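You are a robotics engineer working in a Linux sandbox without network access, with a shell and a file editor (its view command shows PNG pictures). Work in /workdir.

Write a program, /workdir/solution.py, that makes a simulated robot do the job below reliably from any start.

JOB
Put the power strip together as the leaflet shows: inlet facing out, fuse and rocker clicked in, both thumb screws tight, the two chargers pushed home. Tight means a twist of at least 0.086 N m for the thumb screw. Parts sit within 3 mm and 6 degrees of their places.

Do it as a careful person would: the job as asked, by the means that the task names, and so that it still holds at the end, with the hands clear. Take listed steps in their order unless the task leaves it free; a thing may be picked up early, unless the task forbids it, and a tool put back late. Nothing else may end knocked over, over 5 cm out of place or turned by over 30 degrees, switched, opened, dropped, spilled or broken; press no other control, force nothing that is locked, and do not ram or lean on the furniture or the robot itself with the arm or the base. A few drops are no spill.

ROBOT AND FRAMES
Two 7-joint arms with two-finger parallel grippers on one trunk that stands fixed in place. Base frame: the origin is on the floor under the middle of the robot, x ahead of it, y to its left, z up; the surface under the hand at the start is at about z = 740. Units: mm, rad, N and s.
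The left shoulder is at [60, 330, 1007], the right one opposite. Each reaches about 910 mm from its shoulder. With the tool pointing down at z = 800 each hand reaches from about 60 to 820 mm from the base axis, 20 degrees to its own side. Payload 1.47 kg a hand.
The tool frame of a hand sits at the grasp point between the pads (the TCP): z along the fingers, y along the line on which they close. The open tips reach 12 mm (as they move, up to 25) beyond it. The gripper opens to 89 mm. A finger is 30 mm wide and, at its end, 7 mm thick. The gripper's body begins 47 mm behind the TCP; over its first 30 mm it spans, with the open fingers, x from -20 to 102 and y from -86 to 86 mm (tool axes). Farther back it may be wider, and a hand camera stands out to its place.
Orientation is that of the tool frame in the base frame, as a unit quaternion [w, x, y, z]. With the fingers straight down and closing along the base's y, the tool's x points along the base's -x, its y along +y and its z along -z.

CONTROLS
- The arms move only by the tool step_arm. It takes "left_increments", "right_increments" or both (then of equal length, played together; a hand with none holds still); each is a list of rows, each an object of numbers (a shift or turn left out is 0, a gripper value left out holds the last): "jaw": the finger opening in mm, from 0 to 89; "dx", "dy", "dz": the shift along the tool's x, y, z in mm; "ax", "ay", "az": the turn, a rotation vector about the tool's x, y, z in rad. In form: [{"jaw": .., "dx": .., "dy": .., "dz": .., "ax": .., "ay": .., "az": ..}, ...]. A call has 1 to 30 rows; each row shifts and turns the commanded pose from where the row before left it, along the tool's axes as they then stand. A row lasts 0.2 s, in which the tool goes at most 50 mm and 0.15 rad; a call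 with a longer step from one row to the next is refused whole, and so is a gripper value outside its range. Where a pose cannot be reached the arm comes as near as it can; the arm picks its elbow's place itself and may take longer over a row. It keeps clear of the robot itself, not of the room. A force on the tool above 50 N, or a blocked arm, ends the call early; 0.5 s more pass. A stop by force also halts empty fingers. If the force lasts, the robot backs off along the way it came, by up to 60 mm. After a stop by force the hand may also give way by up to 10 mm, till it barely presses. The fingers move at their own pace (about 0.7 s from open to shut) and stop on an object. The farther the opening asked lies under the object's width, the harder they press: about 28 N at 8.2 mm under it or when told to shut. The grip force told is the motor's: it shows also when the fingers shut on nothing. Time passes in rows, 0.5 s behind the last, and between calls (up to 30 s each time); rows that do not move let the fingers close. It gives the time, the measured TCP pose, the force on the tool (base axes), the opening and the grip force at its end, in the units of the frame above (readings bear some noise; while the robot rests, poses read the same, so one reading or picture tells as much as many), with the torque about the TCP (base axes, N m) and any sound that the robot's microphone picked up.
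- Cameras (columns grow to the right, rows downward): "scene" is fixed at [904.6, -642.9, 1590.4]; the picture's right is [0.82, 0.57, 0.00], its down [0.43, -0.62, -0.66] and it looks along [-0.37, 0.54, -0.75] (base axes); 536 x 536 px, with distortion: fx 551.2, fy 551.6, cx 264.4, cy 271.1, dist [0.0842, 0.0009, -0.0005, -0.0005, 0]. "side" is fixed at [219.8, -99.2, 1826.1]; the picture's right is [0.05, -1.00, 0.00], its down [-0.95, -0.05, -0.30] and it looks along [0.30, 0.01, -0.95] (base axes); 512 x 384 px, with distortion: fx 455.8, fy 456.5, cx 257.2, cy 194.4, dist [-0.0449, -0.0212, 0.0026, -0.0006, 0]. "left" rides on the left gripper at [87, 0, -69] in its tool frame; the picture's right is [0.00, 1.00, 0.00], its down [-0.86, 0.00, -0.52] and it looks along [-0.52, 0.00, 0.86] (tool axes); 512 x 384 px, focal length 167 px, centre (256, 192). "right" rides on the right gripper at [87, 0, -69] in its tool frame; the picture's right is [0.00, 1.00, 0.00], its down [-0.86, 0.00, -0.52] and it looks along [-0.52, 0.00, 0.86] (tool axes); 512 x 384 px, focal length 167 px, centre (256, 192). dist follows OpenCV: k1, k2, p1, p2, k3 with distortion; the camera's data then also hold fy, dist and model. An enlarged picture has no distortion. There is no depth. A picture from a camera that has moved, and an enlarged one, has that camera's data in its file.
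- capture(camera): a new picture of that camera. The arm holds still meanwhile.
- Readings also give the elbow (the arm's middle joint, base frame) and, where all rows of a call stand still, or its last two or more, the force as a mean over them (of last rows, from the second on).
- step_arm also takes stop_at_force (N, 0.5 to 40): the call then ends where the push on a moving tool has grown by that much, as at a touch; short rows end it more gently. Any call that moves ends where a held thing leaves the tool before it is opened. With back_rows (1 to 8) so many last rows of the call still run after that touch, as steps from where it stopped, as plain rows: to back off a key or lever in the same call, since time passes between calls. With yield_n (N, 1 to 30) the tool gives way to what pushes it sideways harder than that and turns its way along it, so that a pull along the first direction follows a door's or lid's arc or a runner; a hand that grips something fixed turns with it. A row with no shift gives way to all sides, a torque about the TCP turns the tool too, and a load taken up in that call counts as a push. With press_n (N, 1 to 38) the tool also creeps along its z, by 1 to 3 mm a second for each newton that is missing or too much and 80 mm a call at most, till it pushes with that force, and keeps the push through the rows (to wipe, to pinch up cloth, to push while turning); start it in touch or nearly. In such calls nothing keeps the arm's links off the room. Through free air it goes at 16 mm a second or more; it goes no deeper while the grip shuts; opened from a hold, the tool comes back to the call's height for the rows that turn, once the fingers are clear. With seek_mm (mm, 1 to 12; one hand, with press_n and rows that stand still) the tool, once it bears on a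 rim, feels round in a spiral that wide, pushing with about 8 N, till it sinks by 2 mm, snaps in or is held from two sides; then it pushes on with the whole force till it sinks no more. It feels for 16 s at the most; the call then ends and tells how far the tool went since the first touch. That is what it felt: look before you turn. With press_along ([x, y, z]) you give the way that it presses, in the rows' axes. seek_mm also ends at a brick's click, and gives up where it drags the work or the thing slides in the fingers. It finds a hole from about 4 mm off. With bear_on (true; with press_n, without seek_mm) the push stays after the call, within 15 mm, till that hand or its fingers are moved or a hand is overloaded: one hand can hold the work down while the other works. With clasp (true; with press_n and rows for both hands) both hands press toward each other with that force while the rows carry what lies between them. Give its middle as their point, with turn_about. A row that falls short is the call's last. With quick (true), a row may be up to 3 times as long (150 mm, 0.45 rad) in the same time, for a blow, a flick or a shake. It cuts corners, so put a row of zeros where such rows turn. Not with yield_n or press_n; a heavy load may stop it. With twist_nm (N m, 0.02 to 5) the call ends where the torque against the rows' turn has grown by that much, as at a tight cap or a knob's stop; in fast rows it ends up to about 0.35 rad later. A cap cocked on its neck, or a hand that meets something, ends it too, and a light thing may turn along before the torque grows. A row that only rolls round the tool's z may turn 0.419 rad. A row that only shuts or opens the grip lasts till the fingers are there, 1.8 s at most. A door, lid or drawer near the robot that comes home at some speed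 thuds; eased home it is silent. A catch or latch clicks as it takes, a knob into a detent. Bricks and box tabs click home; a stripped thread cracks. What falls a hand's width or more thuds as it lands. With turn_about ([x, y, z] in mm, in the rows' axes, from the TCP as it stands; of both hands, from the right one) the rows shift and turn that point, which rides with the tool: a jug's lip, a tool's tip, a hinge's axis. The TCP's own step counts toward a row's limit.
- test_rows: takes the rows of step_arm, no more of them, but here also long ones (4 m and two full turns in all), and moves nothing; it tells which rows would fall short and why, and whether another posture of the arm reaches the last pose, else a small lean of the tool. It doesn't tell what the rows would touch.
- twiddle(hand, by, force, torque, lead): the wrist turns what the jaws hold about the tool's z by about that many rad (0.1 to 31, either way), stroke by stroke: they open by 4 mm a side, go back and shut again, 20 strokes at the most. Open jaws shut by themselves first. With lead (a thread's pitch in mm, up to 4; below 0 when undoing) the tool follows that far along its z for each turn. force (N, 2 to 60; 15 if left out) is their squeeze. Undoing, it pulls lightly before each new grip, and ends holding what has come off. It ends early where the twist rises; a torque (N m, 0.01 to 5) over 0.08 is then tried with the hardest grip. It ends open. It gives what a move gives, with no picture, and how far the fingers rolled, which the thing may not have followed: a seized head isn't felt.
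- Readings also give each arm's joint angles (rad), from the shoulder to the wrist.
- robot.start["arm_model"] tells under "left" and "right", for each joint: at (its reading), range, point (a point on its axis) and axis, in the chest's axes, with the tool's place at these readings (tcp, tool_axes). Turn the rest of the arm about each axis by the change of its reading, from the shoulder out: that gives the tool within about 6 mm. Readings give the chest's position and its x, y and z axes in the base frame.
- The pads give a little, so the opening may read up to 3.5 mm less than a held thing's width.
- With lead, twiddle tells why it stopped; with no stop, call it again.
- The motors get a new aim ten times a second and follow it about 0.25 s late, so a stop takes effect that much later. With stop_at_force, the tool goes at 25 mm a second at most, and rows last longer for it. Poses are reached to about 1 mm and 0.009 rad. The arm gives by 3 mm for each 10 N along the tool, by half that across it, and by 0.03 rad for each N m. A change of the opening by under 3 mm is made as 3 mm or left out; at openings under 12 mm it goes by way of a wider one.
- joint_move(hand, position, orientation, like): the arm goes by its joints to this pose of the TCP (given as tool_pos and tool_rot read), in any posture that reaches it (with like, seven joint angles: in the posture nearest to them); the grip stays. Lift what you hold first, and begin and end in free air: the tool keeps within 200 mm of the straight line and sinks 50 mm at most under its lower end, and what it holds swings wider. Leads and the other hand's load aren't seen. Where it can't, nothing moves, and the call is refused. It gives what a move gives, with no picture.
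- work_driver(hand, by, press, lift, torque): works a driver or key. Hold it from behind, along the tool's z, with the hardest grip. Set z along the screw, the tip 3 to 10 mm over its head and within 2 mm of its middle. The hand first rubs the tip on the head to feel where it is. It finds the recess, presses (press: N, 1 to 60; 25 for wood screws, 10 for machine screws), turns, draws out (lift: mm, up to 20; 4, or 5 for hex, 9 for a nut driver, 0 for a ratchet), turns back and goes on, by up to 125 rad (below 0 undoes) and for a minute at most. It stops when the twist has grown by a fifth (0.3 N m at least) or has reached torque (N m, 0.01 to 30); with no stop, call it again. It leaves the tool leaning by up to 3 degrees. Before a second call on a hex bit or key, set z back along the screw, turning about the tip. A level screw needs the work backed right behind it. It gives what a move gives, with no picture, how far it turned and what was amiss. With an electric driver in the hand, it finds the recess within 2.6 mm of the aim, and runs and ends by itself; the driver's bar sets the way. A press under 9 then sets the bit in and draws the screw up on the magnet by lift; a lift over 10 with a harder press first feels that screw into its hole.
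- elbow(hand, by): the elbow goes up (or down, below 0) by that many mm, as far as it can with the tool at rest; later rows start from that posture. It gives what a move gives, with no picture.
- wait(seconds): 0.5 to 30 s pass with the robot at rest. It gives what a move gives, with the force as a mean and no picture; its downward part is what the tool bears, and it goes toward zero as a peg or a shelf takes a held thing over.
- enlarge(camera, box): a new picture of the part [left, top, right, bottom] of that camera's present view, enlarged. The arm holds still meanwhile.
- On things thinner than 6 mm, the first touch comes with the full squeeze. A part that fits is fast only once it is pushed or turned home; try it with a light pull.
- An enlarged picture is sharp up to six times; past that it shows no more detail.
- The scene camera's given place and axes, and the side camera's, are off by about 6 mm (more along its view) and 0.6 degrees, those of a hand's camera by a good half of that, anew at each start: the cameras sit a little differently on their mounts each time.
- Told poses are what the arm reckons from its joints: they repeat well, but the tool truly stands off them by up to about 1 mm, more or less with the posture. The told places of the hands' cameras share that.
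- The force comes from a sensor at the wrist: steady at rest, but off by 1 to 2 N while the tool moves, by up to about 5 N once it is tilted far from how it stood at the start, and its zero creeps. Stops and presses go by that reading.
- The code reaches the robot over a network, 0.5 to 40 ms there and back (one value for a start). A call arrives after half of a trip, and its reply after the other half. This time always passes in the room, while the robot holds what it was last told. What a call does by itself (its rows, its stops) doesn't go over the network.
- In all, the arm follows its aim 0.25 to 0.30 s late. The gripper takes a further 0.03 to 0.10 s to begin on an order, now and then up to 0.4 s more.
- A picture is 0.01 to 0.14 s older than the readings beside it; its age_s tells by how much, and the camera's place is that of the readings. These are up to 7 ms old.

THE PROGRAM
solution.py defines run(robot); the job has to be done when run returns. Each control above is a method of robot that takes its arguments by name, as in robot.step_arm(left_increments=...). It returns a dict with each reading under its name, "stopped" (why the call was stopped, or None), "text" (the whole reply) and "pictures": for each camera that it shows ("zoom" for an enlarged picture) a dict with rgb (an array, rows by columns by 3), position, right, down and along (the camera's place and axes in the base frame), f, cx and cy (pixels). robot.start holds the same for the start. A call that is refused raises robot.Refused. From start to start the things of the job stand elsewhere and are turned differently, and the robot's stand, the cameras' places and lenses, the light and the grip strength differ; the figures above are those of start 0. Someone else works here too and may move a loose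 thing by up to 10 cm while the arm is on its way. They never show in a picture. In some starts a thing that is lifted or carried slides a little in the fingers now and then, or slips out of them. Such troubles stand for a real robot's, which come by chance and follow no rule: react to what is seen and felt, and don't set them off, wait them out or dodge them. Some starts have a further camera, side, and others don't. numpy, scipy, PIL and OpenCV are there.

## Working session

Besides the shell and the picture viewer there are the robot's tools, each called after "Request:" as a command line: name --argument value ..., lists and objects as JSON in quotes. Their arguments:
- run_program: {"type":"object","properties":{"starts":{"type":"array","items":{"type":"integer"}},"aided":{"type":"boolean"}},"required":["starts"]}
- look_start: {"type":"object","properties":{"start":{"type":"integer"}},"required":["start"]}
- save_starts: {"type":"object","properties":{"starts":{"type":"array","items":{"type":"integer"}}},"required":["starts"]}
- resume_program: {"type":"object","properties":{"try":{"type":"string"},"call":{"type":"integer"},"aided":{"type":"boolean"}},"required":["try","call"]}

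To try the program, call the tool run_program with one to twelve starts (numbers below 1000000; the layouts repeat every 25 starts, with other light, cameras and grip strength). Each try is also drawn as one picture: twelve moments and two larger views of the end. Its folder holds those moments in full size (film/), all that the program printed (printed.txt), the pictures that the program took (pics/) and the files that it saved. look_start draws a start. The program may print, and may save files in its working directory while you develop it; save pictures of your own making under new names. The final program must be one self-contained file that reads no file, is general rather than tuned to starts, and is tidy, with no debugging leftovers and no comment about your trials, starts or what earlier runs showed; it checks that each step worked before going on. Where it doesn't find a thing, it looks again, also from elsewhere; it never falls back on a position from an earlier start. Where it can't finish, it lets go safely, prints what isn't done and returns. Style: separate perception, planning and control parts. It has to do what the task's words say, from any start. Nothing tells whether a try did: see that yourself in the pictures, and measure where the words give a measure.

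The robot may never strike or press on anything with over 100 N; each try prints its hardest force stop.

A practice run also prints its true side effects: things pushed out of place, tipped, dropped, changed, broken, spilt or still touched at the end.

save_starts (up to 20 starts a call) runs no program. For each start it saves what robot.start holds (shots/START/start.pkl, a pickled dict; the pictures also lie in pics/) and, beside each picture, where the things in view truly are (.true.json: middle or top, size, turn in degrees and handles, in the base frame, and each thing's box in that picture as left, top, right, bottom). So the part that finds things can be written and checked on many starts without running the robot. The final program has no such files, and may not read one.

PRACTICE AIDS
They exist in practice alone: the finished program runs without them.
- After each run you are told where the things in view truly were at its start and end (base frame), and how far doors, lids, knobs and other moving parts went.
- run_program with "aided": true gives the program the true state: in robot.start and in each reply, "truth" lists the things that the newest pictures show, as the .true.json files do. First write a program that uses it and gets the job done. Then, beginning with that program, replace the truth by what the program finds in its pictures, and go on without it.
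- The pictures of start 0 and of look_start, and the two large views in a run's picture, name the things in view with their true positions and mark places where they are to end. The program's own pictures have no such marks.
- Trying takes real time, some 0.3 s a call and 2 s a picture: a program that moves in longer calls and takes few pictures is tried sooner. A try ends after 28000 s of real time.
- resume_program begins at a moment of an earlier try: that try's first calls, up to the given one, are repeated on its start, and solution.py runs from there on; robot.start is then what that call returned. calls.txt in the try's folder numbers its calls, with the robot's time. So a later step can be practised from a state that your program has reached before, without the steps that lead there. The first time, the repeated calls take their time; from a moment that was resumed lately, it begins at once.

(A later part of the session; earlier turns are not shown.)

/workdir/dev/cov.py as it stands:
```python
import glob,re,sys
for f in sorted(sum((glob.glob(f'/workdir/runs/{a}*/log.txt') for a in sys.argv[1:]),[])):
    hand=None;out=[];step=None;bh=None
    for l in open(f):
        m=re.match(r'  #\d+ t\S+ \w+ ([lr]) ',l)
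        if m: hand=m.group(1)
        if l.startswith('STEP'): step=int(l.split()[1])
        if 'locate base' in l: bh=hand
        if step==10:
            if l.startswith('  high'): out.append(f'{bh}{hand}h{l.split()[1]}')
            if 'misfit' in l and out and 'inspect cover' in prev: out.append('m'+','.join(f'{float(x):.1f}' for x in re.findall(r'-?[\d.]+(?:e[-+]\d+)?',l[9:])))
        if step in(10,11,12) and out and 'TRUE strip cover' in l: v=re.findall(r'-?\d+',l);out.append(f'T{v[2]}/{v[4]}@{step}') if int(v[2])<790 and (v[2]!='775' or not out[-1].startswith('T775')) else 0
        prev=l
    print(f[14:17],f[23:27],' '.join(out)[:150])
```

Request:
run_program --starts '[1557,1553,1550,1559,1558,1565,1563,1572]' --aided true

```text
start 1557: the program ran to its end; ended at 1381 s after 1075 calls; force stops 0; side effects: none; picture: runs/032_start1557/film.png
truly, at the start (base frame, mm): copper earth bar middle [722.0, 455.0, 757.0], turned 117.0 degrees; brass contact rail middle [861.0, 234.0, 750.0], turned 94.0 degrees; brass contact rail middle [763.0, 255.0, 758.0], turned -89.0 degrees; mains inlet middle [619.0, 119.0, 752.0], turned 63.0 degrees; switch block middle [527.0, 144.0, 759.0], turned -53.0 degrees; socket cup middle [766.0, -198.0, 758.0], turned -92.0 degrees; socket cup middle [601.0, -91.0, 758.0], turned -177.0 degrees; socket cup middle [608.0, -161.0, 758.0], turned 88.0 degrees; socket cup middle [800.0, -346.0, 758.0], turned 2.0 degrees; strip cover middle [838.0, -48.0, 756.0], turned -88.0 degrees; cartridge fuse middle [548.0, 88.0, 743.0], turned -68.0 degrees; red rocker middle [548.0, -251.0, 748.0], turned 179.0 degrees; thumb screw middle [699.0, 329.0, 757.0], turned -104.0 degrees; thumb screw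 middle [549.0, 463.0, 749.0], turned -108.0 degrees; green charger middle [533.0, 350.0, 758.0], turned -112.0 degrees; yellow charger middle [573.0, 218.0, 758.0], turned -34.0 degrees
truly, at the end (base frame, mm): copper earth bar middle [685.0, -19.0, 762.0], turned 90.0 degrees; brass contact rail middle [676.0, -19.0, 763.0], turned 90.0 degrees; brass contact rail middle [694.0, -19.0, 763.0], turned -90.0 degrees; mains inlet middle [684.0, 165.0, 765.0], turned -90.0 degrees; switch block middle [684.0, 96.0, 772.0], turned 90.0 degrees; socket cup middle [685.0, -42.0, 771.0], turned -90.0 degrees; socket cup middle [685.0, 50.0, 771.0], turned 90.0 degrees; socket cup middle [685.0, 4.0, 771.0], turned -90.0 degrees; socket cup middle [685.0, -88.0, 771.0], turned 90.0 degrees; strip cover middle [540.0, 22.0, 769.0], turned -91.0 degrees; cartridge fuse middle [685.0, 124.0, 766.0], turned -90.0 degrees; red rocker middle [548.0, -251.0, 748.0], turned 179.0 degrees; thumb screw middle [699.0, 329.0, 757.0], turned -104.0 degrees; thumb screw middle [549.0, 463.0, 749.0], turned -108.0 degrees; green charger middle [533.0, 350.0, 758.0], turned -112.0 degrees; yellow charger middle [573.0, 218.0, 758.0], turned -34.0 degrees

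start 1553: the program ran to its end; ended at 1346 s after 784 calls; force stops 0; side effects: none; picture: runs/032_start1553/film.png
truly, at the start (base frame, mm): copper earth bar middle [272.0, 53.0, 749.0], turned 86.0 degrees; brass contact rail middle [448.0, 229.0, 758.0], turned -92.0 degrees; brass contact rail middle [554.0, 137.0, 750.0], turned -115.0 degrees; mains inlet middle [311.0, -246.0, 752.0], turned -17.0 degrees; switch block middle [331.0, 50.0, 759.0], turned 26.0 degrees; socket cup middle [510.0, -372.0, 758.0], turned -47.0 degrees; socket cup middle [461.0, -297.0, 758.0], turned -99.0 degrees; socket cup middle [299.0, -386.0, 758.0], turned 50.0 degrees; socket cup middle [623.0, -357.0, 758.0], turned 38.0 degrees; strip cover middle [548.0, -140.0, 756.0], turned -85.0 degrees; cartridge fuse middle [350.0, -171.0, 743.0], turned -69.0 degrees; red rocker middle [283.0, -127.0, 748.0], turned 44.0 degrees; thumb screw middle [393.0, 360.0, 749.0], turned -56.0 degrees; thumb screw middle [277.0, 246.0, 749.0], turned -17.0 degrees; green charger middle [300.0, 349.0, 758.0], turned -134.0 degrees; yellow charger middle [675.0, 314.0, 758.0], turned 89.0 degrees
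truly, at the end (base frame, mm): copper earth bar middle [435.0, -119.0, 762.0], turned -90.0 degrees; brass contact rail middle [426.0, -119.0, 763.0], turned 90.0 degrees; brass contact rail middle [445.0, -119.0, 763.0], turned 90.0 degrees; mains inlet middle [435.0, 64.0, 765.0], turned -90.0 degrees; switch block middle [435.0, -4.0, 772.0], turned -90.0 degrees; socket cup middle [435.0, -50.0, 771.0], turned 90.0 degrees; socket cup middle [435.0, -96.0, 771.0], turned 90.0 degrees; socket cup middle [435.0, -188.0, 771.0], turned 90.0 degrees; socket cup middle [435.0, -143.0, 771.0], turned -90.0 degrees; strip cover middle [435.0, -80.0, 775.0], turned -90.0 degrees; cartridge fuse middle [436.0, 24.0, 766.0], turned 90.0 degrees; red rocker middle [435.0, -4.0, 793.0], turned -90.0 degrees; thumb screw middle [435.0, 46.0, 792.0], turned 64.0 degrees; thumb screw middle [435.0, -225.0, 792.0], turned 143.0 degrees; green charger middle [435.0, -50.0, 792.0], turned 90.0 degrees; yellow charger middle [435.0, -143.0, 792.0], turned 90.0 degrees

start 1550: the program ran to its end; ended at 1478 s after 1119 calls; force stops 0; side effects: none; picture: runs/032_start1550/film.png
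truly, at the start (base frame, mm): copper earth bar middle [568.0, 260.0, 757.0], turned -77.0 degrees; brass contact rail middle [642.0, 316.0, 758.0], turned 81.0 degrees; brass contact rail middle [711.0, 143.0, 750.0], turned 90.0 degrees; mains inlet middle [462.0, -21.0, 752.0], turned -15.0 degrees; switch block middle [437.0, 102.0, 759.0], turned -133.0 degrees; socket cup middle [448.0, -328.0, 758.0], turned -173.0 degrees; socket cup middle [453.0, -236.0, 758.0], turned -161.0 degrees; socket cup middle [459.0, -522.0, 758.0], turned -75.0 degrees; socket cup middle [604.0, -400.0, 758.0], turned -47.0 degrees; strip cover middle [697.0, -137.0, 756.0], turned -86.0 degrees; cartridge fuse middle [426.0, -68.0, 743.0], turned -92.0 degrees; red rocker middle [482.0, -145.0, 748.0], turned -1.0 degrees; thumb screw middle [748.0, 146.0, 749.0], turned -166.0 degrees; thumb screw middle [431.0, -156.0, 749.0], turned 62.0 degrees; green charger middle [821.0, 206.0, 758.0], turned -108.0 degrees; yellow charger middle [467.0, 40.0, 758.0], turned -10.0 degrees
truly, at the end (base frame, mm): copper earth bar middle [585.0, -118.0, 762.0], turned 90.0 degrees; brass contact rail middle [576.0, -118.0, 763.0], turned 90.0 degrees; brass contact rail middle [594.0, -119.0, 763.0], turned 90.0 degrees; mains inlet middle [586.0, 65.0, 765.0], turned -90.0 degrees; switch block middle [585.0, -4.0, 772.0], turned 90.0 degrees; socket cup middle [584.0, -187.0, 771.0], turned -90.0 degrees; socket cup middle [585.0, -141.0, 771.0], turned -90.0 degrees; socket cup middle [585.0, -95.0, 771.0], turned 90.0 degrees; socket cup middle [585.0, -49.0, 771.0], turned -90.0 degrees; strip cover middle [606.0, -403.0, 756.0], turned 37.0 degrees; cartridge fuse middle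 [586.0, 25.0, 766.0], turned 90.0 degrees; red rocker middle [482.0, -145.0, 748.0], turned -1.0 degrees; thumb screw middle [748.0, 146.0, 749.0], turned -166.0 degrees; thumb screw middle [431.0, -156.0, 749.0], turned 62.0 degrees; green charger middle [821.0, 206.0, 758.0], turned -108.0 degrees; yellow charger middle [467.0, 40.0, 758.0], turned -10.0 degrees

start 1559: the program ran to its end; ended at 1327 s after 811 calls; force stops 0; side effects: none; picture: runs/032_start1559/film.png
truly, at the start (base frame, mm): copper earth bar middle [675.0, 290.0, 757.0], turned -90.0 degrees; brass contact rail middle [771.0, 437.0, 750.0], turned 164.0 degrees; brass contact rail middle [812.0, 344.0, 756.0], turned 18.0 degrees; mains inlet middle [534.0, 288.0, 752.0], turned 95.0 degrees; switch block middle [602.0, 45.0, 759.0], turned -79.0 degrees; socket cup middle [521.0, -289.0, 758.0], turned 99.0 degrees; socket cup middle [672.0, -276.0, 758.0], turned 120.0 degrees; socket cup middle [525.0, -81.0, 758.0], turned -146.0 degrees; socket cup middle [682.0, -380.0, 758.0], turned -112.0 degrees; strip cover middle [810.0, -28.0, 756.0], turned -87.0 degrees; cartridge fuse middle [581.0, 6.0, 743.0], turned -115.0 degrees; red rocker middle [573.0, 150.0, 748.0], turned 157.0 degrees; thumb screw middle [763.0, 232.0, 757.0], turned -56.0 degrees; thumb screw middle [822.0, 165.0, 749.0], turned 74.0 degrees; green charger middle [514.0, 107.0, 758.0], turned -112.0 degrees; yellow charger middle [559.0, 213.0, 758.0], turned -100.0 degrees
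truly, at the end (base frame, mm): copper earth bar middle [685.0, -69.0, 762.0], turned -90.0 degrees; brass contact rail middle [694.0, -69.0, 763.0], turned 90.0 degrees; brass contact rail middle [675.0, -69.0, 763.0], turned 90.0 degrees; mains inlet middle [684.0, 115.0, 765.0], turned -90.0 degrees; switch block middle [684.0, 46.0, 772.0], turned 90.0 degrees; socket cup middle [684.0, -92.0, 771.0], turned 90.0 degrees; socket cup middle [684.0, -46.0, 771.0], turned -90.0 degrees; socket cup middle [684.0, 0.0, 771.0], turned -90.0 degrees; socket cup middle [684.0, -138.0, 771.0], turned -90.0 degrees; strip cover middle [685.0, -30.0, 775.0], turned -90.0 degrees; cartridge fuse middle [685.0, 74.0, 766.0], turned 90.0 degrees; red rocker middle [684.0, 46.0, 793.0], turned -90.0 degrees; thumb screw middle [684.0, 96.0, 792.0], turned -115.0 degrees; thumb screw middle [684.0, -175.0, 792.0], turned 163.0 degrees; green charger middle [683.0, 0.0, 792.0], turned 90.0 degrees; yellow charger middle [683.0, -92.0, 792.0], turned 90.0 degrees

start 1558: the program ran to its end; ended at 1519 s after 1376 calls; force stops 1, the hardest at 76 N; side effects: ps cover on the floor; picture: runs/032_start1558/film.png
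truly, at the start (base frame, mm): copper earth bar middle [711.0, 158.0, 754.0], turned 152.0 degrees; brass contact rail middle [505.0, 23.0, 750.0], turned -2.0 degrees; brass contact rail middle [462.0, 321.0, 750.0], turned -152.0 degrees; mains inlet middle [388.0, 67.0, 752.0], turned 96.0 degrees; switch block middle [393.0, -266.0, 759.0], turned -149.0 degrees; socket cup middle [712.0, -528.0, 758.0], turned -45.0 degrees; socket cup middle [432.0, -578.0, 758.0], turned -135.0 degrees; socket cup middle [511.0, -465.0, 758.0], turned -125.0 degrees; socket cup middle [595.0, -418.0, 758.0], turned 101.0 degrees; strip cover middle [635.0, -177.0, 756.0], turned -97.0 degrees; cartridge fuse middle [374.0, -171.0, 743.0], turned -105.0 degrees; red rocker middle [471.0, -193.0, 748.0], turned 90.0 degrees; thumb screw middle [717.0, -132.0, 749.0], turned 148.0 degrees; thumb screw middle [506.0, 189.0, 757.0], turned 135.0 degrees; green charger middle [426.0, -56.0, 758.0], turned -31.0 degrees; yellow charger middle [679.0, 38.0, 758.0], turned -61.0 degrees
truly, at the end (base frame, mm): copper earth bar middle [534.0, -219.0, 762.0], turned 90.0 degrees; brass contact rail middle [544.0, -219.0, 763.0], turned -90.0 degrees; brass contact rail middle [525.0, -219.0, 763.0], turned -90.0 degrees; mains inlet middle [534.0, -36.0, 765.0], turned -90.0 degrees; switch block middle [534.0, -104.0, 772.0], turned 90.0 degrees; socket cup middle [535.0, -288.0, 771.0], turned -90.0 degrees; socket cup middle [535.0, -150.0, 771.0], turned 90.0 degrees; socket cup middle [534.0, -196.0, 771.0], turned -90.0 degrees; socket cup middle [534.0, -242.0, 771.0], turned 90.0 degrees; strip cover middle [-69.0, -496.0, 16.0], turned -2.0 degrees; cartridge fuse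 middle [534.0, -76.0, 766.0], turned -90.0 degrees; red rocker middle [520.0, -440.0, 748.0], turned 0.0 degrees; thumb screw middle [717.0, -132.0, 749.0], turned 148.0 degrees; thumb screw middle [506.0, 189.0, 757.0], turned 135.0 degrees; green charger middle [426.0, -56.0, 758.0], turned -31.0 degrees; yellow charger middle [679.0, 38.0, 758.0], turned -61.0 degrees

start 1565: the program ran to its end; ended at 2494 s after 2013 calls; force stops 0; side effects: ps shell tipped; ps shell on the floor; ps earth on the floor; ps rail1 on the floor; ps rail2 on the floor; ps inlet on the floor; picture: runs/032_start1565/film.png
truly, at the start (base frame, mm): copper earth bar middle [675.0, 190.0, 757.0], turned -90.0 degrees; brass contact rail middle [719.0, 190.0, 758.0], turned -90.0 degrees; brass contact rail middle [759.0, 160.0, 758.0], turned -103.0 degrees; mains inlet middle [640.0, 355.0, 752.0], turned -67.0 degrees; switch block middle [591.0, -46.0, 759.0], turned 39.0 degrees; socket cup middle [835.0, -403.0, 758.0], turned -99.0 degrees; socket cup middle [571.0, -432.0, 758.0], turned 125.0 degrees; socket cup middle [671.0, -373.0, 758.0], turned -180.0 degrees; socket cup middle [592.0, -318.0, 758.0], turned -83.0 degrees; strip cover middle [841.0, -22.0, 756.0], turned 92.0 degrees; cartridge fuse middle [546.0, -96.0, 743.0], turned -80.0 degrees; red rocker middle [527.0, -180.0, 748.0], turned 156.0 degrees; thumb screw middle [657.0, 180.0, 757.0], turned 83.0 degrees; thumb screw middle [754.0, -44.0, 749.0], turned 21.0 degrees; green charger middle [627.0, 64.0, 763.0], turned -160.0 degrees; yellow charger middle [521.0, 171.0, 758.0], turned -106.0 degrees
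truly, at the end (base frame, mm): copper earth bar middle [300.0, 234.0, 26.0], turned -29.0 degrees; brass contact rail middle [301.0, 252.0, 34.0], turned -29.0 degrees; brass contact rail middle [290.0, 232.0, 34.0], turned -29.0 degrees; mains inlet middle [138.0, 333.0, 28.0], turned -30.0 degrees; switch block middle [194.0, 297.0, 29.0], turned 151.0 degrees; socket cup middle [314.0, 231.0, 25.0], turned -29.0 degrees; socket cup middle [274.0, 253.0, 27.0], turned -29.0 degrees; socket cup middle [234.0, 275.0, 29.0], turned -29.0 degrees; socket cup middle [355.0, 209.0, 23.0], turned -29.0 degrees; strip cover middle [260.0, 261.0, 23.0], turned -29.0 degrees; cartridge fuse middle [169.0, 310.0, 37.0], turned -29.0 degrees; red rocker middle [193.0, 298.0, 8.0], turned 152.0 degrees; thumb screw middle [707.0, 1.0, 763.0], turned 78.0 degrees; thumb screw middle [149.0, 321.0, 12.0], turned 71.0 degrees; green charger middle [649.0, 70.0, 763.0], turned -93.0 degrees; yellow charger middle [554.0, 236.0, 758.0], turned -122.0 degrees

start 1563: the program ran to its end; ended at 1544 s after 990 calls; force stops 0; side effects: none; picture: runs/032_start1563/film.png
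truly, at the start (base frame, mm): copper earth bar middle [625.0, 290.0, 757.0], turned -90.0 degrees; brass contact rail middle [652.0, 329.0, 758.0], turned 87.0 degrees; brass contact rail middle [686.0, 164.0, 750.0], turned -178.0 degrees; mains inlet middle [483.0, 287.0, 752.0], turned -9.0 degrees; switch block middle [474.0, 351.0, 759.0], turned -48.0 degrees; socket cup middle [529.0, -89.0, 758.0], turned 89.0 degrees; socket cup middle [543.0, -395.0, 758.0], turned -175.0 degrees; socket cup middle [540.0, -268.0, 758.0], turned 108.0 degrees; socket cup middle [689.0, -298.0, 758.0], turned -85.0 degrees; strip cover middle [731.0, -84.0, 756.0], turned -90.0 degrees; cartridge fuse middle [520.0, -30.0, 753.0], turned -90.0 degrees; red rocker middle [520.0, 53.0, 748.0], turned -62.0 degrees; thumb screw middle [534.0, 410.0, 749.0], turned 49.0 degrees; thumb screw middle [776.0, 297.0, 749.0], turned -56.0 degrees; green charger middle [489.0, 126.0, 758.0], turned 70.0 degrees; yellow charger middle [606.0, 475.0, 758.0], turned -114.0 degrees
truly, at the end (base frame, mm): copper earth bar middle [634.0, -69.0, 762.0], turned 90.0 degrees; brass contact rail middle [625.0, -69.0, 763.0], turned 90.0 degrees; brass contact rail middle [644.0, -69.0, 763.0], turned -90.0 degrees; mains inlet middle [634.0, 115.0, 765.0], turned -90.0 degrees; switch block middle [634.0, 46.0, 772.0], turned 90.0 degrees; socket cup middle [635.0, -92.0, 771.0], turned 90.0 degrees; socket cup middle [634.0, -138.0, 771.0], turned 90.0 degrees; socket cup middle [635.0, 0.0, 771.0], turned -90.0 degrees; socket cup middle [634.0, -46.0, 771.0], turned -90.0 degrees; strip cover middle [634.0, -30.0, 775.0], turned -90.0 degrees; cartridge fuse middle [635.0, 74.0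, 766.0], turned -90.0 degrees; red rocker middle [634.0, 46.0, 793.0], turned 92.0 degrees; thumb screw middle [635.0, -138.0, 785.0], turned -27.0 degrees; thumb screw middle [634.0, 96.0, 792.0], turned 74.0 degrees; green charger middle [489.0, 126.0, 758.0], turned 70.0 degrees; yellow charger middle [606.0, 475.0, 758.0], turned -114.0 degrees

start 1572: the program ran to its end; ended at 2162 s after 1600 calls; force stops 0; side effects: none; picture: runs/032_start1572/film.png
truly, at the start (base frame, mm): copper earth bar middle [508.0, 330.0, 755.0], turned 94.0 degrees; brass contact rail middle [596.0, 188.0, 758.0], turned -92.0 degrees; brass contact rail middle [785.0, 223.0, 750.0], turned -146.0 degrees; mains inlet middle [387.0, 15.0, 752.0], turned 51.0 degrees; switch block middle [387.0, -283.0, 759.0], turned -151.0 degrees; socket cup middle [447.0, -505.0, 758.0], turned -148.0 degrees; socket cup middle [548.0, -405.0, 758.0], turned 4.0 degrees; socket cup middle [532.0, -549.0, 758.0], turned -162.0 degrees; socket cup middle [406.0, -353.0, 758.0], turned 48.0 degrees; strip cover middle [669.0, -130.0, 756.0], turned -91.0 degrees; cartridge fuse middle [437.0, -242.0, 743.0], turned -82.0 degrees; red rocker middle [436.0, 58.0, 748.0], turned 109.0 degrees; thumb screw middle [342.0, 41.0, 749.0], turned 106.0 degrees; thumb screw middle [605.0, -163.0, 749.0], turned 18.0 degrees; green charger middle [398.0, 190.0, 758.0], turned 78.0 degrees; yellow charger middle [401.0, -67.0, 758.0], turned -5.0 degrees
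truly, at the end (base frame, mm): copper earth bar middle [535.0, -168.0, 762.0], turned -90.0 degrees; brass contact rail middle [525.0, -168.0, 763.0], turned 90.0 degrees; brass contact rail middle [544.0, -168.0, 763.0], turned -90.0 degrees; mains inlet middle [535.0, 16.0, 765.0], turned -90.0 degrees; switch block middle [535.0, -53.0, 772.0], turned 90.0 degrees; socket cup middle [534.0, -99.0, 771.0], turned 90.0 degrees; socket cup middle [535.0, -237.0, 771.0], turned 90.0 degrees; socket cup middle [534.0, -191.0, 771.0], turned -90.0 degrees; socket cup middle [534.0, -145.0, 771.0], turned -90.0 degrees; strip cover middle [529.0, -452.0, 756.0], turned 27.0 degrees; cartridge fuse middle [535.0, -25.0, 766.0], turned 90.0 degrees; red rocker middle [436.0, 58.0, 748.0], turned 109.0 degrees; thumb screw middle [342.0, 41.0, 749.0], turned 106.0 degrees; thumb screw middle [605.0, -163.0, 749.0], turned 18.0 degrees; green charger middle [398.0, 190.0, 758.0], turned 78.0 degrees; yellow charger middle [369.0, -72.0, 758.0], turned 9.0 degrees
```

```bash
cd /workdir && ls runs | tail -12 && cat dev/sm.sh && dev/sm.sh 032 | cut -c1-220 | head -120
```

```text
030_start1534
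030_start1536
031_start1532
031_start1536
032_start1550
032_start1553
032_start1557
032_start1558
032_start1559
032_start1563
032_start1565
032_start1572
#!/bin/bash
# short summary of the logs of a run number
for d in /workdir/runs/$1*; do echo "## $(basename $d) $(grep '== state end' $d/log.txt)"; grep -n "^>>\|Error" $d/log.txt | cut -c1-${2:-130}; done
## 032_start1550 == state end call 1116 cpu 422
269:>> inlet: the part slipped from the fingers
367:>> socket cup: let go on purpose
478:>> socket cup: let go on purpose
605:>> socket cup: let go on purpose
688:>> cover: let go on purpose
753:>> cover: the cover can't be set down as it sits in the fingers
864:>> cover: the part slipped from the fingers
946:>> cover: a part isn't where it was
997:>> cover: the hand met something on its way down
1080:>> cover: a part isn't where it was
1150:>> cover: a part isn't where it was
1190:>> cover: the part slipped from the fingers
1270:>> cover: a part isn't where it was
1345:>> cover: a part isn't where it was
1346:>> Giving up: a part isn't where it was
1349:>> Not done: cover, rocker, thumb screw, thumb screw, green charger, yellow charger
## 032_start1553 == state end call 777 cpu 226
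262:>> switch block: let go on purpose
506:>> cover: the part slipped from the fingers
552:>> cover: the part slipped from the fingers
644:>> rocker: let go on purpose
942:>> yellow charger: let go on purpose
1009:>> The power strip is assembled.
## 032_start1557 == state end call 1074 cpu 387
387:>> socket cup: let go on purpose
470:>> socket cup: let go on purpose
584:>> socket cup: no grip on the socket cup was found
648:>> socket cup: let go on purpose
794:>> cover: let go on purpose
856:>> cover: no grip on the thumb screw was found
911:>> cover: the hand met something on its way down
969:>> cover: the fingers shut to 0.0 mm, not on the cover
1024:>> cover: the hand met something on its way down
1079:>> cover: the hand met something on its way down
1134:>> cover: the hand met something on its way down
1191:>> cover: the fingers shut to 0.0 mm, not on the cover
1246:>> cover: the hand met something on its way down
1306:>> cover: the hand met something on its way down
1307:>> Giving up: the hand met something on its way down
1312:>> Not done: cover, rocker, thumb screw, thumb screw, green charger, yellow charger
## 032_start1558 == state end call 1373 cpu 561
450:>> socket cup: a part isn't where it was
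499:>> socket cup: the part slipped from the fingers
692:>> cover: let go on purpose
760:>> cover: the part slipped from the fingers
831:>> cover: a part isn't where it was
1013:>> cover: the cover wasn't found
1057:>> cover: no grip on the cover was found
1084:>> cover: no grip on the cover was found
1261:>> cover: the cover wasn't found
1281:>> cover: no grip on the cover was found
1299:>> cover: no grip on the cover was found
1317:>> cover: no grip on the cover was found
1318:>> Giving up: no grip on the cover was found
1321:>> Not done: cover, rocker, thumb screw, thumb screw, green charger, yellow charger
## 032_start1559 == state end call 809 cpu 200
277:>> fuse: the fuse didn't click
471:>> socket cup: let go on purpose
729:>> thumb screw: let go on purpose
996:>> yellow charger: let go on purpose
1063:>> The power strip is assembled.
## 032_start1563 == state end call 989 cpu 533
351:>> socket cup: let go on purpose
469:>> socket cup: let go on purpose
623:>> rocker: let go on purpose
794:>> thumb screw: let go on purpose
820:>> thumb screw: no grip on the thumb screw was found
841:>> thumb screw: no grip on the thumb screw was found
869:>> thumb screw: no grip on the thumb screw was found
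951:>> thumb screw: no grip on the thumb screw was found
1015:>> thumb screw: no grip on the thumb screw was found
1050:>> thumb screw: no grip on the thumb screw was found
1082:>> thumb screw: no grip on the thumb screw was found
1110:>> thumb screw: no grip on the thumb screw was found
1131:>> thumb screw: no grip on the thumb screw was found
1132:>> Giving up: no grip on the thumb screw was found
1135:>> Not done: thumb screw, green charger, yellow charger
## 032_start1565 == state end call 2012 cpu 625
194:>> rail: the part slipped from the fingers
405:>> switch block: let go on purpose
618:>> socket cup: let go on purpose
695:>> socket cup: let go on purpose
846:>> cover: the part slipped from the fingers
1095:>> thumb screw: the thumb screw isn't seen to stand in its hole
1141:>> thumb screw: the thumb screw isn't made out between the fingers
1282:>> thumb screw: the thumb screw can't be set down as it sits in the fingers
1384:>> thumb screw: the part slipped from the fingers
1495:>> thumb screw: the hand met something on its way down
1666:>> thumb screw: the thumb screw wasn't found
1785:>> thumb screw: the thumb screw wasn't found
1884:>> thumb screw: the part slipped from the fingers
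1971:>> thumb screw: the thumb screw doesn't sit as it should
2107:>> thumb screw: the thumb screw wasn't found
2108:>> Giving up: the thumb screw wasn't found
2111:>> Not done: thumb screw, thumb screw, green charger, yellow charger
## 032_start1572 == state end call 1585 cpu 600
454:>> socket cup: let go on purpose
588:>> cover: let go on purpose
687:>> cover: a part isn't where it was
910:>> cover: a part isn't where it was
973:>> cover: the hand met something on its way down
1031:>> cover: the fingers shut to 0.0 mm, not on the cover
1239:>> cover: the part slipped from the fingers
1342:>> cover: a part isn't where it was
1478:>> cover: a part isn't where it was
1752:>> cover: a part isn't where it was
1833:>> cover: a part isn't where it was
1834:>> Giving up: a part isn't where it was
1837:>> Not done: cover, rocker, thumb screw, thumb screw, green charger, yellow charger
```

```bash
cd /workdir && diff -r old/src_030 src; cat exp/letgo.py; python3 dev/cov.py 032
```

```text
diff -r old/src_030/45_gauge.py src/45_gauge.py
36c36
<     """Measures where a seat is, by the base around it or, once that is on, by the cover, which hides its own seat."""
---
>     """Measures where a seat is, by the base around it or, once that is on, by the cover."""
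38,39d37
<     if seat is COVER_SEAT:
<         return base.pose @ seat.pose
diff -r old/src_030/80_work.py src/80_work.py
230a231,238
>     def peek(self, seat):
>         """Measures a seat that its part would hide, with the part held aside, toward the robot."""
>         over, across = self.arm.aim, expected_pose(self.scene, seat)[:3, 1]
>         self.travel(shifted(over, -np.copysign(85, across[0]) * across), self.arm.joints)
>         home = self.locate(seat)
>         self.travel(over, self.arm.joints)
>         return home
> 
232a241,242
>         part = shifted(self.peek(seat) if seat is COVER_SEAT else self.locate(seat), seat.standoff * Z) @ twin
>         entry = max(5 - self.room().headroom(carry(part, seat.kind.shape.points)), 7)
234,235d243
<             part = shifted(self.locate(seat), seat.standoff * Z) @ twin
<             entry = max(5 - self.room().headroom(carry(part, seat.kind.shape.points)), 7)
# practice only: lets go of parts over the base, to exercise the recovery
WHICH, LAST, CHANCE = tuple(range(4, 16)), 15, 0.3
import zlib
class Done(Exception): pass
_ins = Handler.insert; _seen = set()
def _ins2(s, seat, twin):
    i = [a is seat for a in SEATS].index(True)
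    if i in WHICH and i not in _seen and (_seen.add(i) or RNG.random() < CHANCE):
        a = s.arm; d = RNG.uniform(-1, 1, 3) * (20, 25, 10 * DEG)
        with suppress(Trouble): a.move(swung(shifted(a.aim, (d[0], d[1], 0)), d[2] * Z, a.aim[:3, 3]))
        log('LETGO', i, d); a.set_jaw(a.opening + 14); a.set_jaw(0)
        raise Trouble('let go on purpose')
    return _ins(s, seat, twin)
Handler.insert = _ins2
_os = Assembler.open_seats
Assembler.open_seats = lambda s: [a for a in _os(s) if any(a is b for b in SEATS[:LAST + 1])]
def main(robot):
    global RNG
    RNG = np.random.default_rng(zlib.crc32(robot.start['pictures']['left']['rgb'].tobytes())); _run(robot)
032 1550 
032 1553 rrh2.9 rrh-0.71 T775/0@10 m1.3,-1.1,0.1,0.2 T775/0@12
032 1557 
032 1558 
032 1559 rrh-0.15 T775/0@10 m1.1,0.9,-0.0,0.1 T775/0@12
032 1563 rrh0.46 T775/0@10 m-2.7,-0.2,0.1,0.2 m-0.4,-1.1,0.1,0.2 T775/0@12
032 1565 rrh-1.3 T775/0@10 m-0.2,-0.6,0.1,0.3 T775/0@12 T779/6@12 T775/4@12 T773/5@12 T23/178@12
032 1572 
```

```bash
cd /workdir && cat src/80_work.py
```

```text
FAR_VIEWS = (340, 130), (350, 0, -350)
CLOSE_VIEWS = (90, 240, 390), (480, 240, 0, -240, -480)


class Body:
    """Gets about and looks about, with one hand at a time while the other waits aside."""

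    def __init__(self, robot):
        self.scene = Scene()
        self.arms = {hand: Arm(robot, hand) for hand in HANDS}
        self.arm = self.arms["right"]
        self.held = None
        self.intent = None          # the pose of the tool that is being worked toward

    def room(self):
        return Room(self.scene, [self.held and self.held.thing])

    def load(self):
        """Points of the hand and of what it holds, in the tool's axes."""
        hand = hand_outline(self.arm.opening, self.arm.opening)
        if not self.held:
            return hand
        points = self.held.thing.kind.shape.points
        return np.vstack([hand, carry(self.held.pose, points[some_of(len(points), 200)])])

    def travel(self, tool, like=None):
        """Goes to a pose in free air; first up, if there is no free way from where the hand is."""
        room = self.room()
        joints = room.posture(self.arm.hand, tool, like)[0]
        for _ in range(0 if joints is None else 3):
            if way := room.way(self.arm.hand, self.arm.joints, joints, self.load()):
                for start, end in itertools.pairwise([self.arm.joints, *way]):
                    self.arm.swing(start, end)
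                return
            self.withdraw(40)
        raise Trouble("no free way was found for the arm")

    def hover_over(self, tool, like):
        self.intent = tool
        self.travel(shifted(tool, max(self.room().rise_needed(tool, self.load()), 30 if self.held else 50) * Z), like)

    def withdraw(self, least=0):
        """Goes straight up, slowly at first, till the hand and its load are clear, or as far as the arm reaches."""
        start, rise = self.arm.aim, min(max(self.room().rise_needed(self.arm.pose, self.load()), least), 150)
        heights = np.r_[np.arange(WARY, min(rise, 16), WARY), np.arange(30, rise, 15), rise]
        poses = [shifted(start, height * Z) for height in heights]
        self.arm.follow([pose for pose in poses if pose is poses[0] or len(postures(self.arm.hand, pose)[0])])

    def leave(self):
        self.withdraw(45)
        self.arm.set_jaw(WIDEST)

    def park(self):
        self.travel(PARKED[self.arm.hand])

    def use(self, hand):
        if hand != self.arm.hand:
            self.park()
            self.arm = self.arms[hand]

    def prepare(self):
        """Learns the colours, the table and the cameras' places on the hands."""
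        for arm in self.arms.values():
            arm.camera.learn_colours(arm.camera.picture((256, 192), 1))
            self.scene.learn_table(arm.camera.picture((256, 192), 1))
            for opening in (WIDEST, 60, 36, 16):
                arm.set_jaw(opening)
                arm.camera.study_fingers()
            arm.set_jaw(WIDEST)
        self.use("left")

    def look_at(self, point, distance, yaw=0, slant=0):
        """Brings a camera over a point, the busy hand's if that can do it. Tells whether it got there."""
        for hand in sorted(HANDS, key=lambda hand: length(point - SHOULDERS[hand]) + 60 * (hand != self.arm.hand)):
            tool = viewpoint(self.room(), hand, point, distance, yaw, slant)
            if tool is not None:
                with suppress(Trouble):
                    self.use(hand)
                    self.travel(tool)
                    return True
        return False

    def study(self, thing):
        """Goes round a thing to measure it from several sides."""
        corners, thing.disturbed = carry(thing.pose, thing.kind.shape.corners), False
        pictures = [self.scene.close_up(self.arm.camera, corners, 35, [thing]) for yaw in (110, 0, -110)
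                    if self.look_at(thing.position, 200, yaw * DEG, 28 * DEG)]
        if len(pictures) > 1:
            self.scene.study(pictures, thing)

    def look_over(self, point, distance, yaw=0):
        """Scans the table around a point, and studies what has been disturbed."""
        if self.look_at(point * (X + Y) + TABLE * Z, distance, yaw):
            self.scene.scan(self.arm.camera)
        for thing in [thing for thing in self.scene.things if thing.loose and thing.disturbed]:
            self.study(thing)

    def outlooks(self, aheads, asides):
        """Points spread over the table, from its left to its right."""
        origin = np.array([self.scene.table_low[0], (self.scene.table_low[1] + self.scene.table_high[1]) / 2, TABLE])
        return [origin + (ahead, aside, 0) for aside in asides for ahead in aheads]

    def survey(self):
        for point in self.outlooks(*FAR_VIEWS):
            self.look_over(point, 370)

    def look_for_lost(self):
        """Looks from several sides at where things were lost from sight."""
        for kind, place in list(self.scene.last_places.items()):
            for distance, yaw in ((330, 0), (260, 90), (260, -90)):
                if kind in self.scene.missing():
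                    self.look_over(place, distance, yaw * DEG)

    def find(self, kind):
        """Looks for a missing thing all over the table, then closer and from other sides."""
        near = self.scene.last_places.get(kind, self.arm.pose[:3, 3])
        for grid, distance, yaw in ((FAR_VIEWS, 370, 0), (CLOSE_VIEWS, 260, 70)):
            for k, point in enumerate(sorted(self.outlooks(*grid), key=lambda point: length(point - near))):
                if kind in self.scene.missing():
                    self.look_over(point, distance, (-1) ** k * yaw * DEG)
        if kind in self.scene.missing():
            raise Trouble(f"the {kind.name} wasn't found")


class Handler(Body):
    """Picks parts up, puts them down and sets them into their seats."""

    def locate(self, seat, margin=60):
        return locate_seat(self.scene, self.arm.camera, seat, self.held, margin)

    def check_held(self):
        if not measure_held(self.scene, self.arm.camera, self.held):
            raise Trouble(f"the {self.held.thing.kind.name} isn't made out between the fingers")

    def approach(self, things, goal):
        """Plans a carry and comes to hover over its thing, till what is seen from there bears the plan out."""
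        for _ in range(3):
            thing, transfer = plan_fetch(self.scene, things, goal)
            if not transfer:
                self.scene.forget(min(things, key=lambda thing: thing.score))
                raise Trouble(f"no grip on the {things[0].kind.name} was found")
            grip, twin = transfer.grip, inverse(thing.pose) @ transfer.source.part
            tool = transfer.source.part @ grip.tool
            gap = Room(self.scene, [thing]).gap(tool, grip.width, grip.opening())
            self.use(transfer.hand)
            self.hover_over(tool, transfer.source.joints)
            if not self.look_again(thing):
                self.look_over(thing.position, 240, heading(tool[:3, 0]) + 90 * DEG)
                if not {thing, *things} <= set(self.scene.things):
                    self.intent = None
                    raise Trouble("a part isn't where it was")
                self.use(transfer.hand)
                self.hover_over(tool, transfer.source.joints)
                self.look_again(thing)
            transfer.source.part = thing.pose @ twin
            change, tool = offset(transfer.source.part @ grip.tool, tool), transfer.source.part @ grip.tool
            if (length(change[:3]) < 15 and length(change[3:]) < 8 * DEG
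                    and Room(self.scene, [thing]).gap(tool, grip.width, grip.opening()) > min(0.7 * gap, 2)):
                return thing, transfer
        raise Trouble("what is seen doesn't bear any plan out")

    def look_again(self, thing):
        """Measures a thing and its neighbours anew. Tells whether it shows well and none of them has gone."""
        sights = {other: self.scene.follow(self.arm.camera, other) for other in self.scene.things
                  if other.loose and other.distance_to(thing.position) < 100}
        thing.disturbed = sights[thing] == "gone" or (thing.score < GOOD and not thing.studied)
        return sights[thing] == "seen" and not thing.disturbed and "gone" not in sights.values()

    def pick(self, thing, transfer):
        arm, grip, room = self.arm, transfer.grip, Room(self.scene, [thing])
        tool = transfer.source.part @ grip.tool
        opening = next((grip.opening(play) for play in (14, 11, 8)
                        if room.gap(tool, grip.width, grip.opening(play)) > 2.5), grip.opening())
        tips = carry(tool, hand_outline(grip.width, opening))
        height = (tips[:, 2] - self.scene.ground(tips)).min()
        thing.disturbed, thing.studied = True, False
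        arm.set_jaw(opening)
        along_pads = Z - tool[2, 1] * tool[:3, 1]
        arm.move(shifted(tool, along_pads * (arm.aim - tool)[2, 3] / along_pads[2]))
        arm.move_warily(shifted(tool, max(3 - height, 0) * Z))
        if height < 3:
            touched = arm.feel(shifted(tool, -(height + 4) * Z), GENTLE / 2, 3)
            rise = max(height - 0.8, 0) + fingertip(grip.width) - fingertip(opening)
            arm.move(shifted(arm.aim, rise * Z) if touched else tool)
        arm.set_jaw(0)
        if not within(arm.opening - grip.width, max(-4.5, -0.6 * grip.width), 3):
            width = arm.opening
            arm.set_jaw(opening)
            raise Trouble(f"the fingers shut to {width:.1f} mm, not on the {thing.kind.name}")
        self.held, arm.gripped_width = Held(thing, inverse(grip.tool)), min(arm.opening, grip.width)
        self.withdraw(30)
        self.check_held()

    def carry_over(self, transfer, goal):
        """Brings the held part over where it is to go, and chooses that anew whenever it has slid in the fingers."""
        reached = None
        for _ in range(4):
            transfer = revise_transfer(self.scene, self.held, transfer, goal)
            if not transfer:
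                break
            if transfer is reached:
                return transfer
            self.hover_over(transfer.target.part @ inverse(self.held.pose), transfer.target.joints)
            self.check_held()
            reached = transfer
        raise Trouble(f"the {self.held.thing.kind.name} can't be set down as it sits in the fingers")

    def let_go(self, play):
        thing, thing.pose, self.held = self.held.thing, self.arm.pose @ self.held.pose, None
        self.arm.set_jaw(max(self.arm.opening + play, 12))
        self.leave()

    def height_over(self, part):
        return (self.arm.pose @ self.held.pose - part)[2, 3]

    def lower(self, part, way_in=()):
        """Lowers the held part, by way of any offsets from a pose, till it bears on something or is under that."""
        bottom = shifted(self.arm.aim, -self.height_over(part) * Z)
        for shift in (*way_in, -3.5 * Z):
            if self.arm.feel(shifted(bottom, shift)):
                break

    def put_down(self, part):
        thing = self.held.thing
        self.arm.move_warily(shifted(part, 7 * Z) @ inverse(self.held.pose))
        self.lower(part)
        self.let_go(10)
        thing.pose = resting(thing.kind, nearest_rest(thing.kind, part[:3, :3]), thing.position, TABLE)
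        thing.disturbed = False

    def peek(self, seat):
        """Measures a seat that its part would hide, with the part held aside, toward the robot."""
        over, across = self.arm.aim, expected_pose(self.scene, seat)[:3, 1]
        self.travel(shifted(over, -np.copysign(85, across[0]) * across), self.arm.joints)
        home = self.locate(seat)
        self.travel(over, self.arm.joints)
        return home

    def line_up(self, seat, twin):
        """Brings the held part just over its seat, as measured from close by. Gives the pose to let it go in."""
        part = shifted(self.peek(seat) if seat is COVER_SEAT else self.locate(seat), seat.standoff * Z) @ twin
        entry = max(5 - self.room().headroom(carry(part, seat.kind.shape.points)), 7)
        for _ in range(2):
            self.arm.move_warily(shifted(part, entry * Z) @ inverse(self.held.pose))
            before = self.held.pose
            self.check_held()
            if length(carry(self.held.pose - before, seat.kind.shape.corners)).max() < 1:
                break
        return part

    def insert(self, seat, twin):
        """Sets the held part into its seat, feeling for that if it lands on the rim."""
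        for _ in range(3):
            part = self.line_up(seat, twin)
            self.lower(part, [part[:3, :3] @ shift for shift in seat.way_in])
            if within(self.height_over(part), *RIM):
                self.arm.seek()
            if self.height_over(part) < min(RIM):
                return self.let_go(LEAST_PLAY)
            self.withdraw(15)
            self.check_held()
            self.hover_over(part @ inverse(self.held.pose), self.arm.joints)
        raise Trouble(f"the {seat.kind.name} doesn't go into its seat")

    def bring(self, things, seat=None):
        """Takes one of the things to a seat, by way of the table as often as need be, or else out of the way."""
        for _ in range(6):
            goal = seat and shifted(expected_pose(self.scene, seat), seat.standoff * Z)
            thing, transfer = self.approach(things, goal)
            self.pick(thing, transfer)
            transfer = self.carry_over(transfer, goal)
            if transfer.final:
                self.insert(seat, inverse(goal) @ transfer.target.part)
                return thing
            self.put_down(transfer.target.part)
            if thing in things and not seat:
                return thing
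            things = [thing] if thing in things else things
        raise Trouble(f"the {things[0].kind.name} doesn't come to lie as planned")

    def free_hand(self):
        """After trouble: goes clear, and lays what the fingers may still hold on a bare piece of the table."""
        arm, held = self.arm, self.held
        arm.gripped_width = 0.0
        if held:
            held.thing.pose = arm.pose @ held.pose
            self.scene.forget(held.thing)
            with suppress(Trouble):
                self.withdraw(30)
                if arm.opening > 1.5:
                    self.lay_aside()
            self.held = None
        with suppress(Trouble):
            if held and arm.opening > 1.5:
                arm.set_jaw(arm.opening + 12)
            self.leave()

    def lay_aside(self):
        """Feels its way down to the table, on the nearest bare spot that the hand can get to as it is turned."""
        arm, room, load = self.arm, self.room(), self.load()
        part = carry(arm.aim @ self.held.pose, self.held.thing.kind.shape.corners)
        for spot in bare_spots(room, part)[:90:2]:
            tool = shifted(arm.aim, np.r_[spot - part.mean(0)[:2], TABLE - carry(arm.aim, load)[:, 2].min()])
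            if room.working_posture(arm.hand, tool)[0] is not None:
                self.hover_over(shifted(tool, 20 * Z), arm.joints)
                break
        arm.feel(shifted(arm.aim, (TABLE - arm.aim[2, 3]) * Z), 2 * GENTLE)
        self.scene.last_places[self.held.thing.kind] = arm.pose[:3, 3]
```

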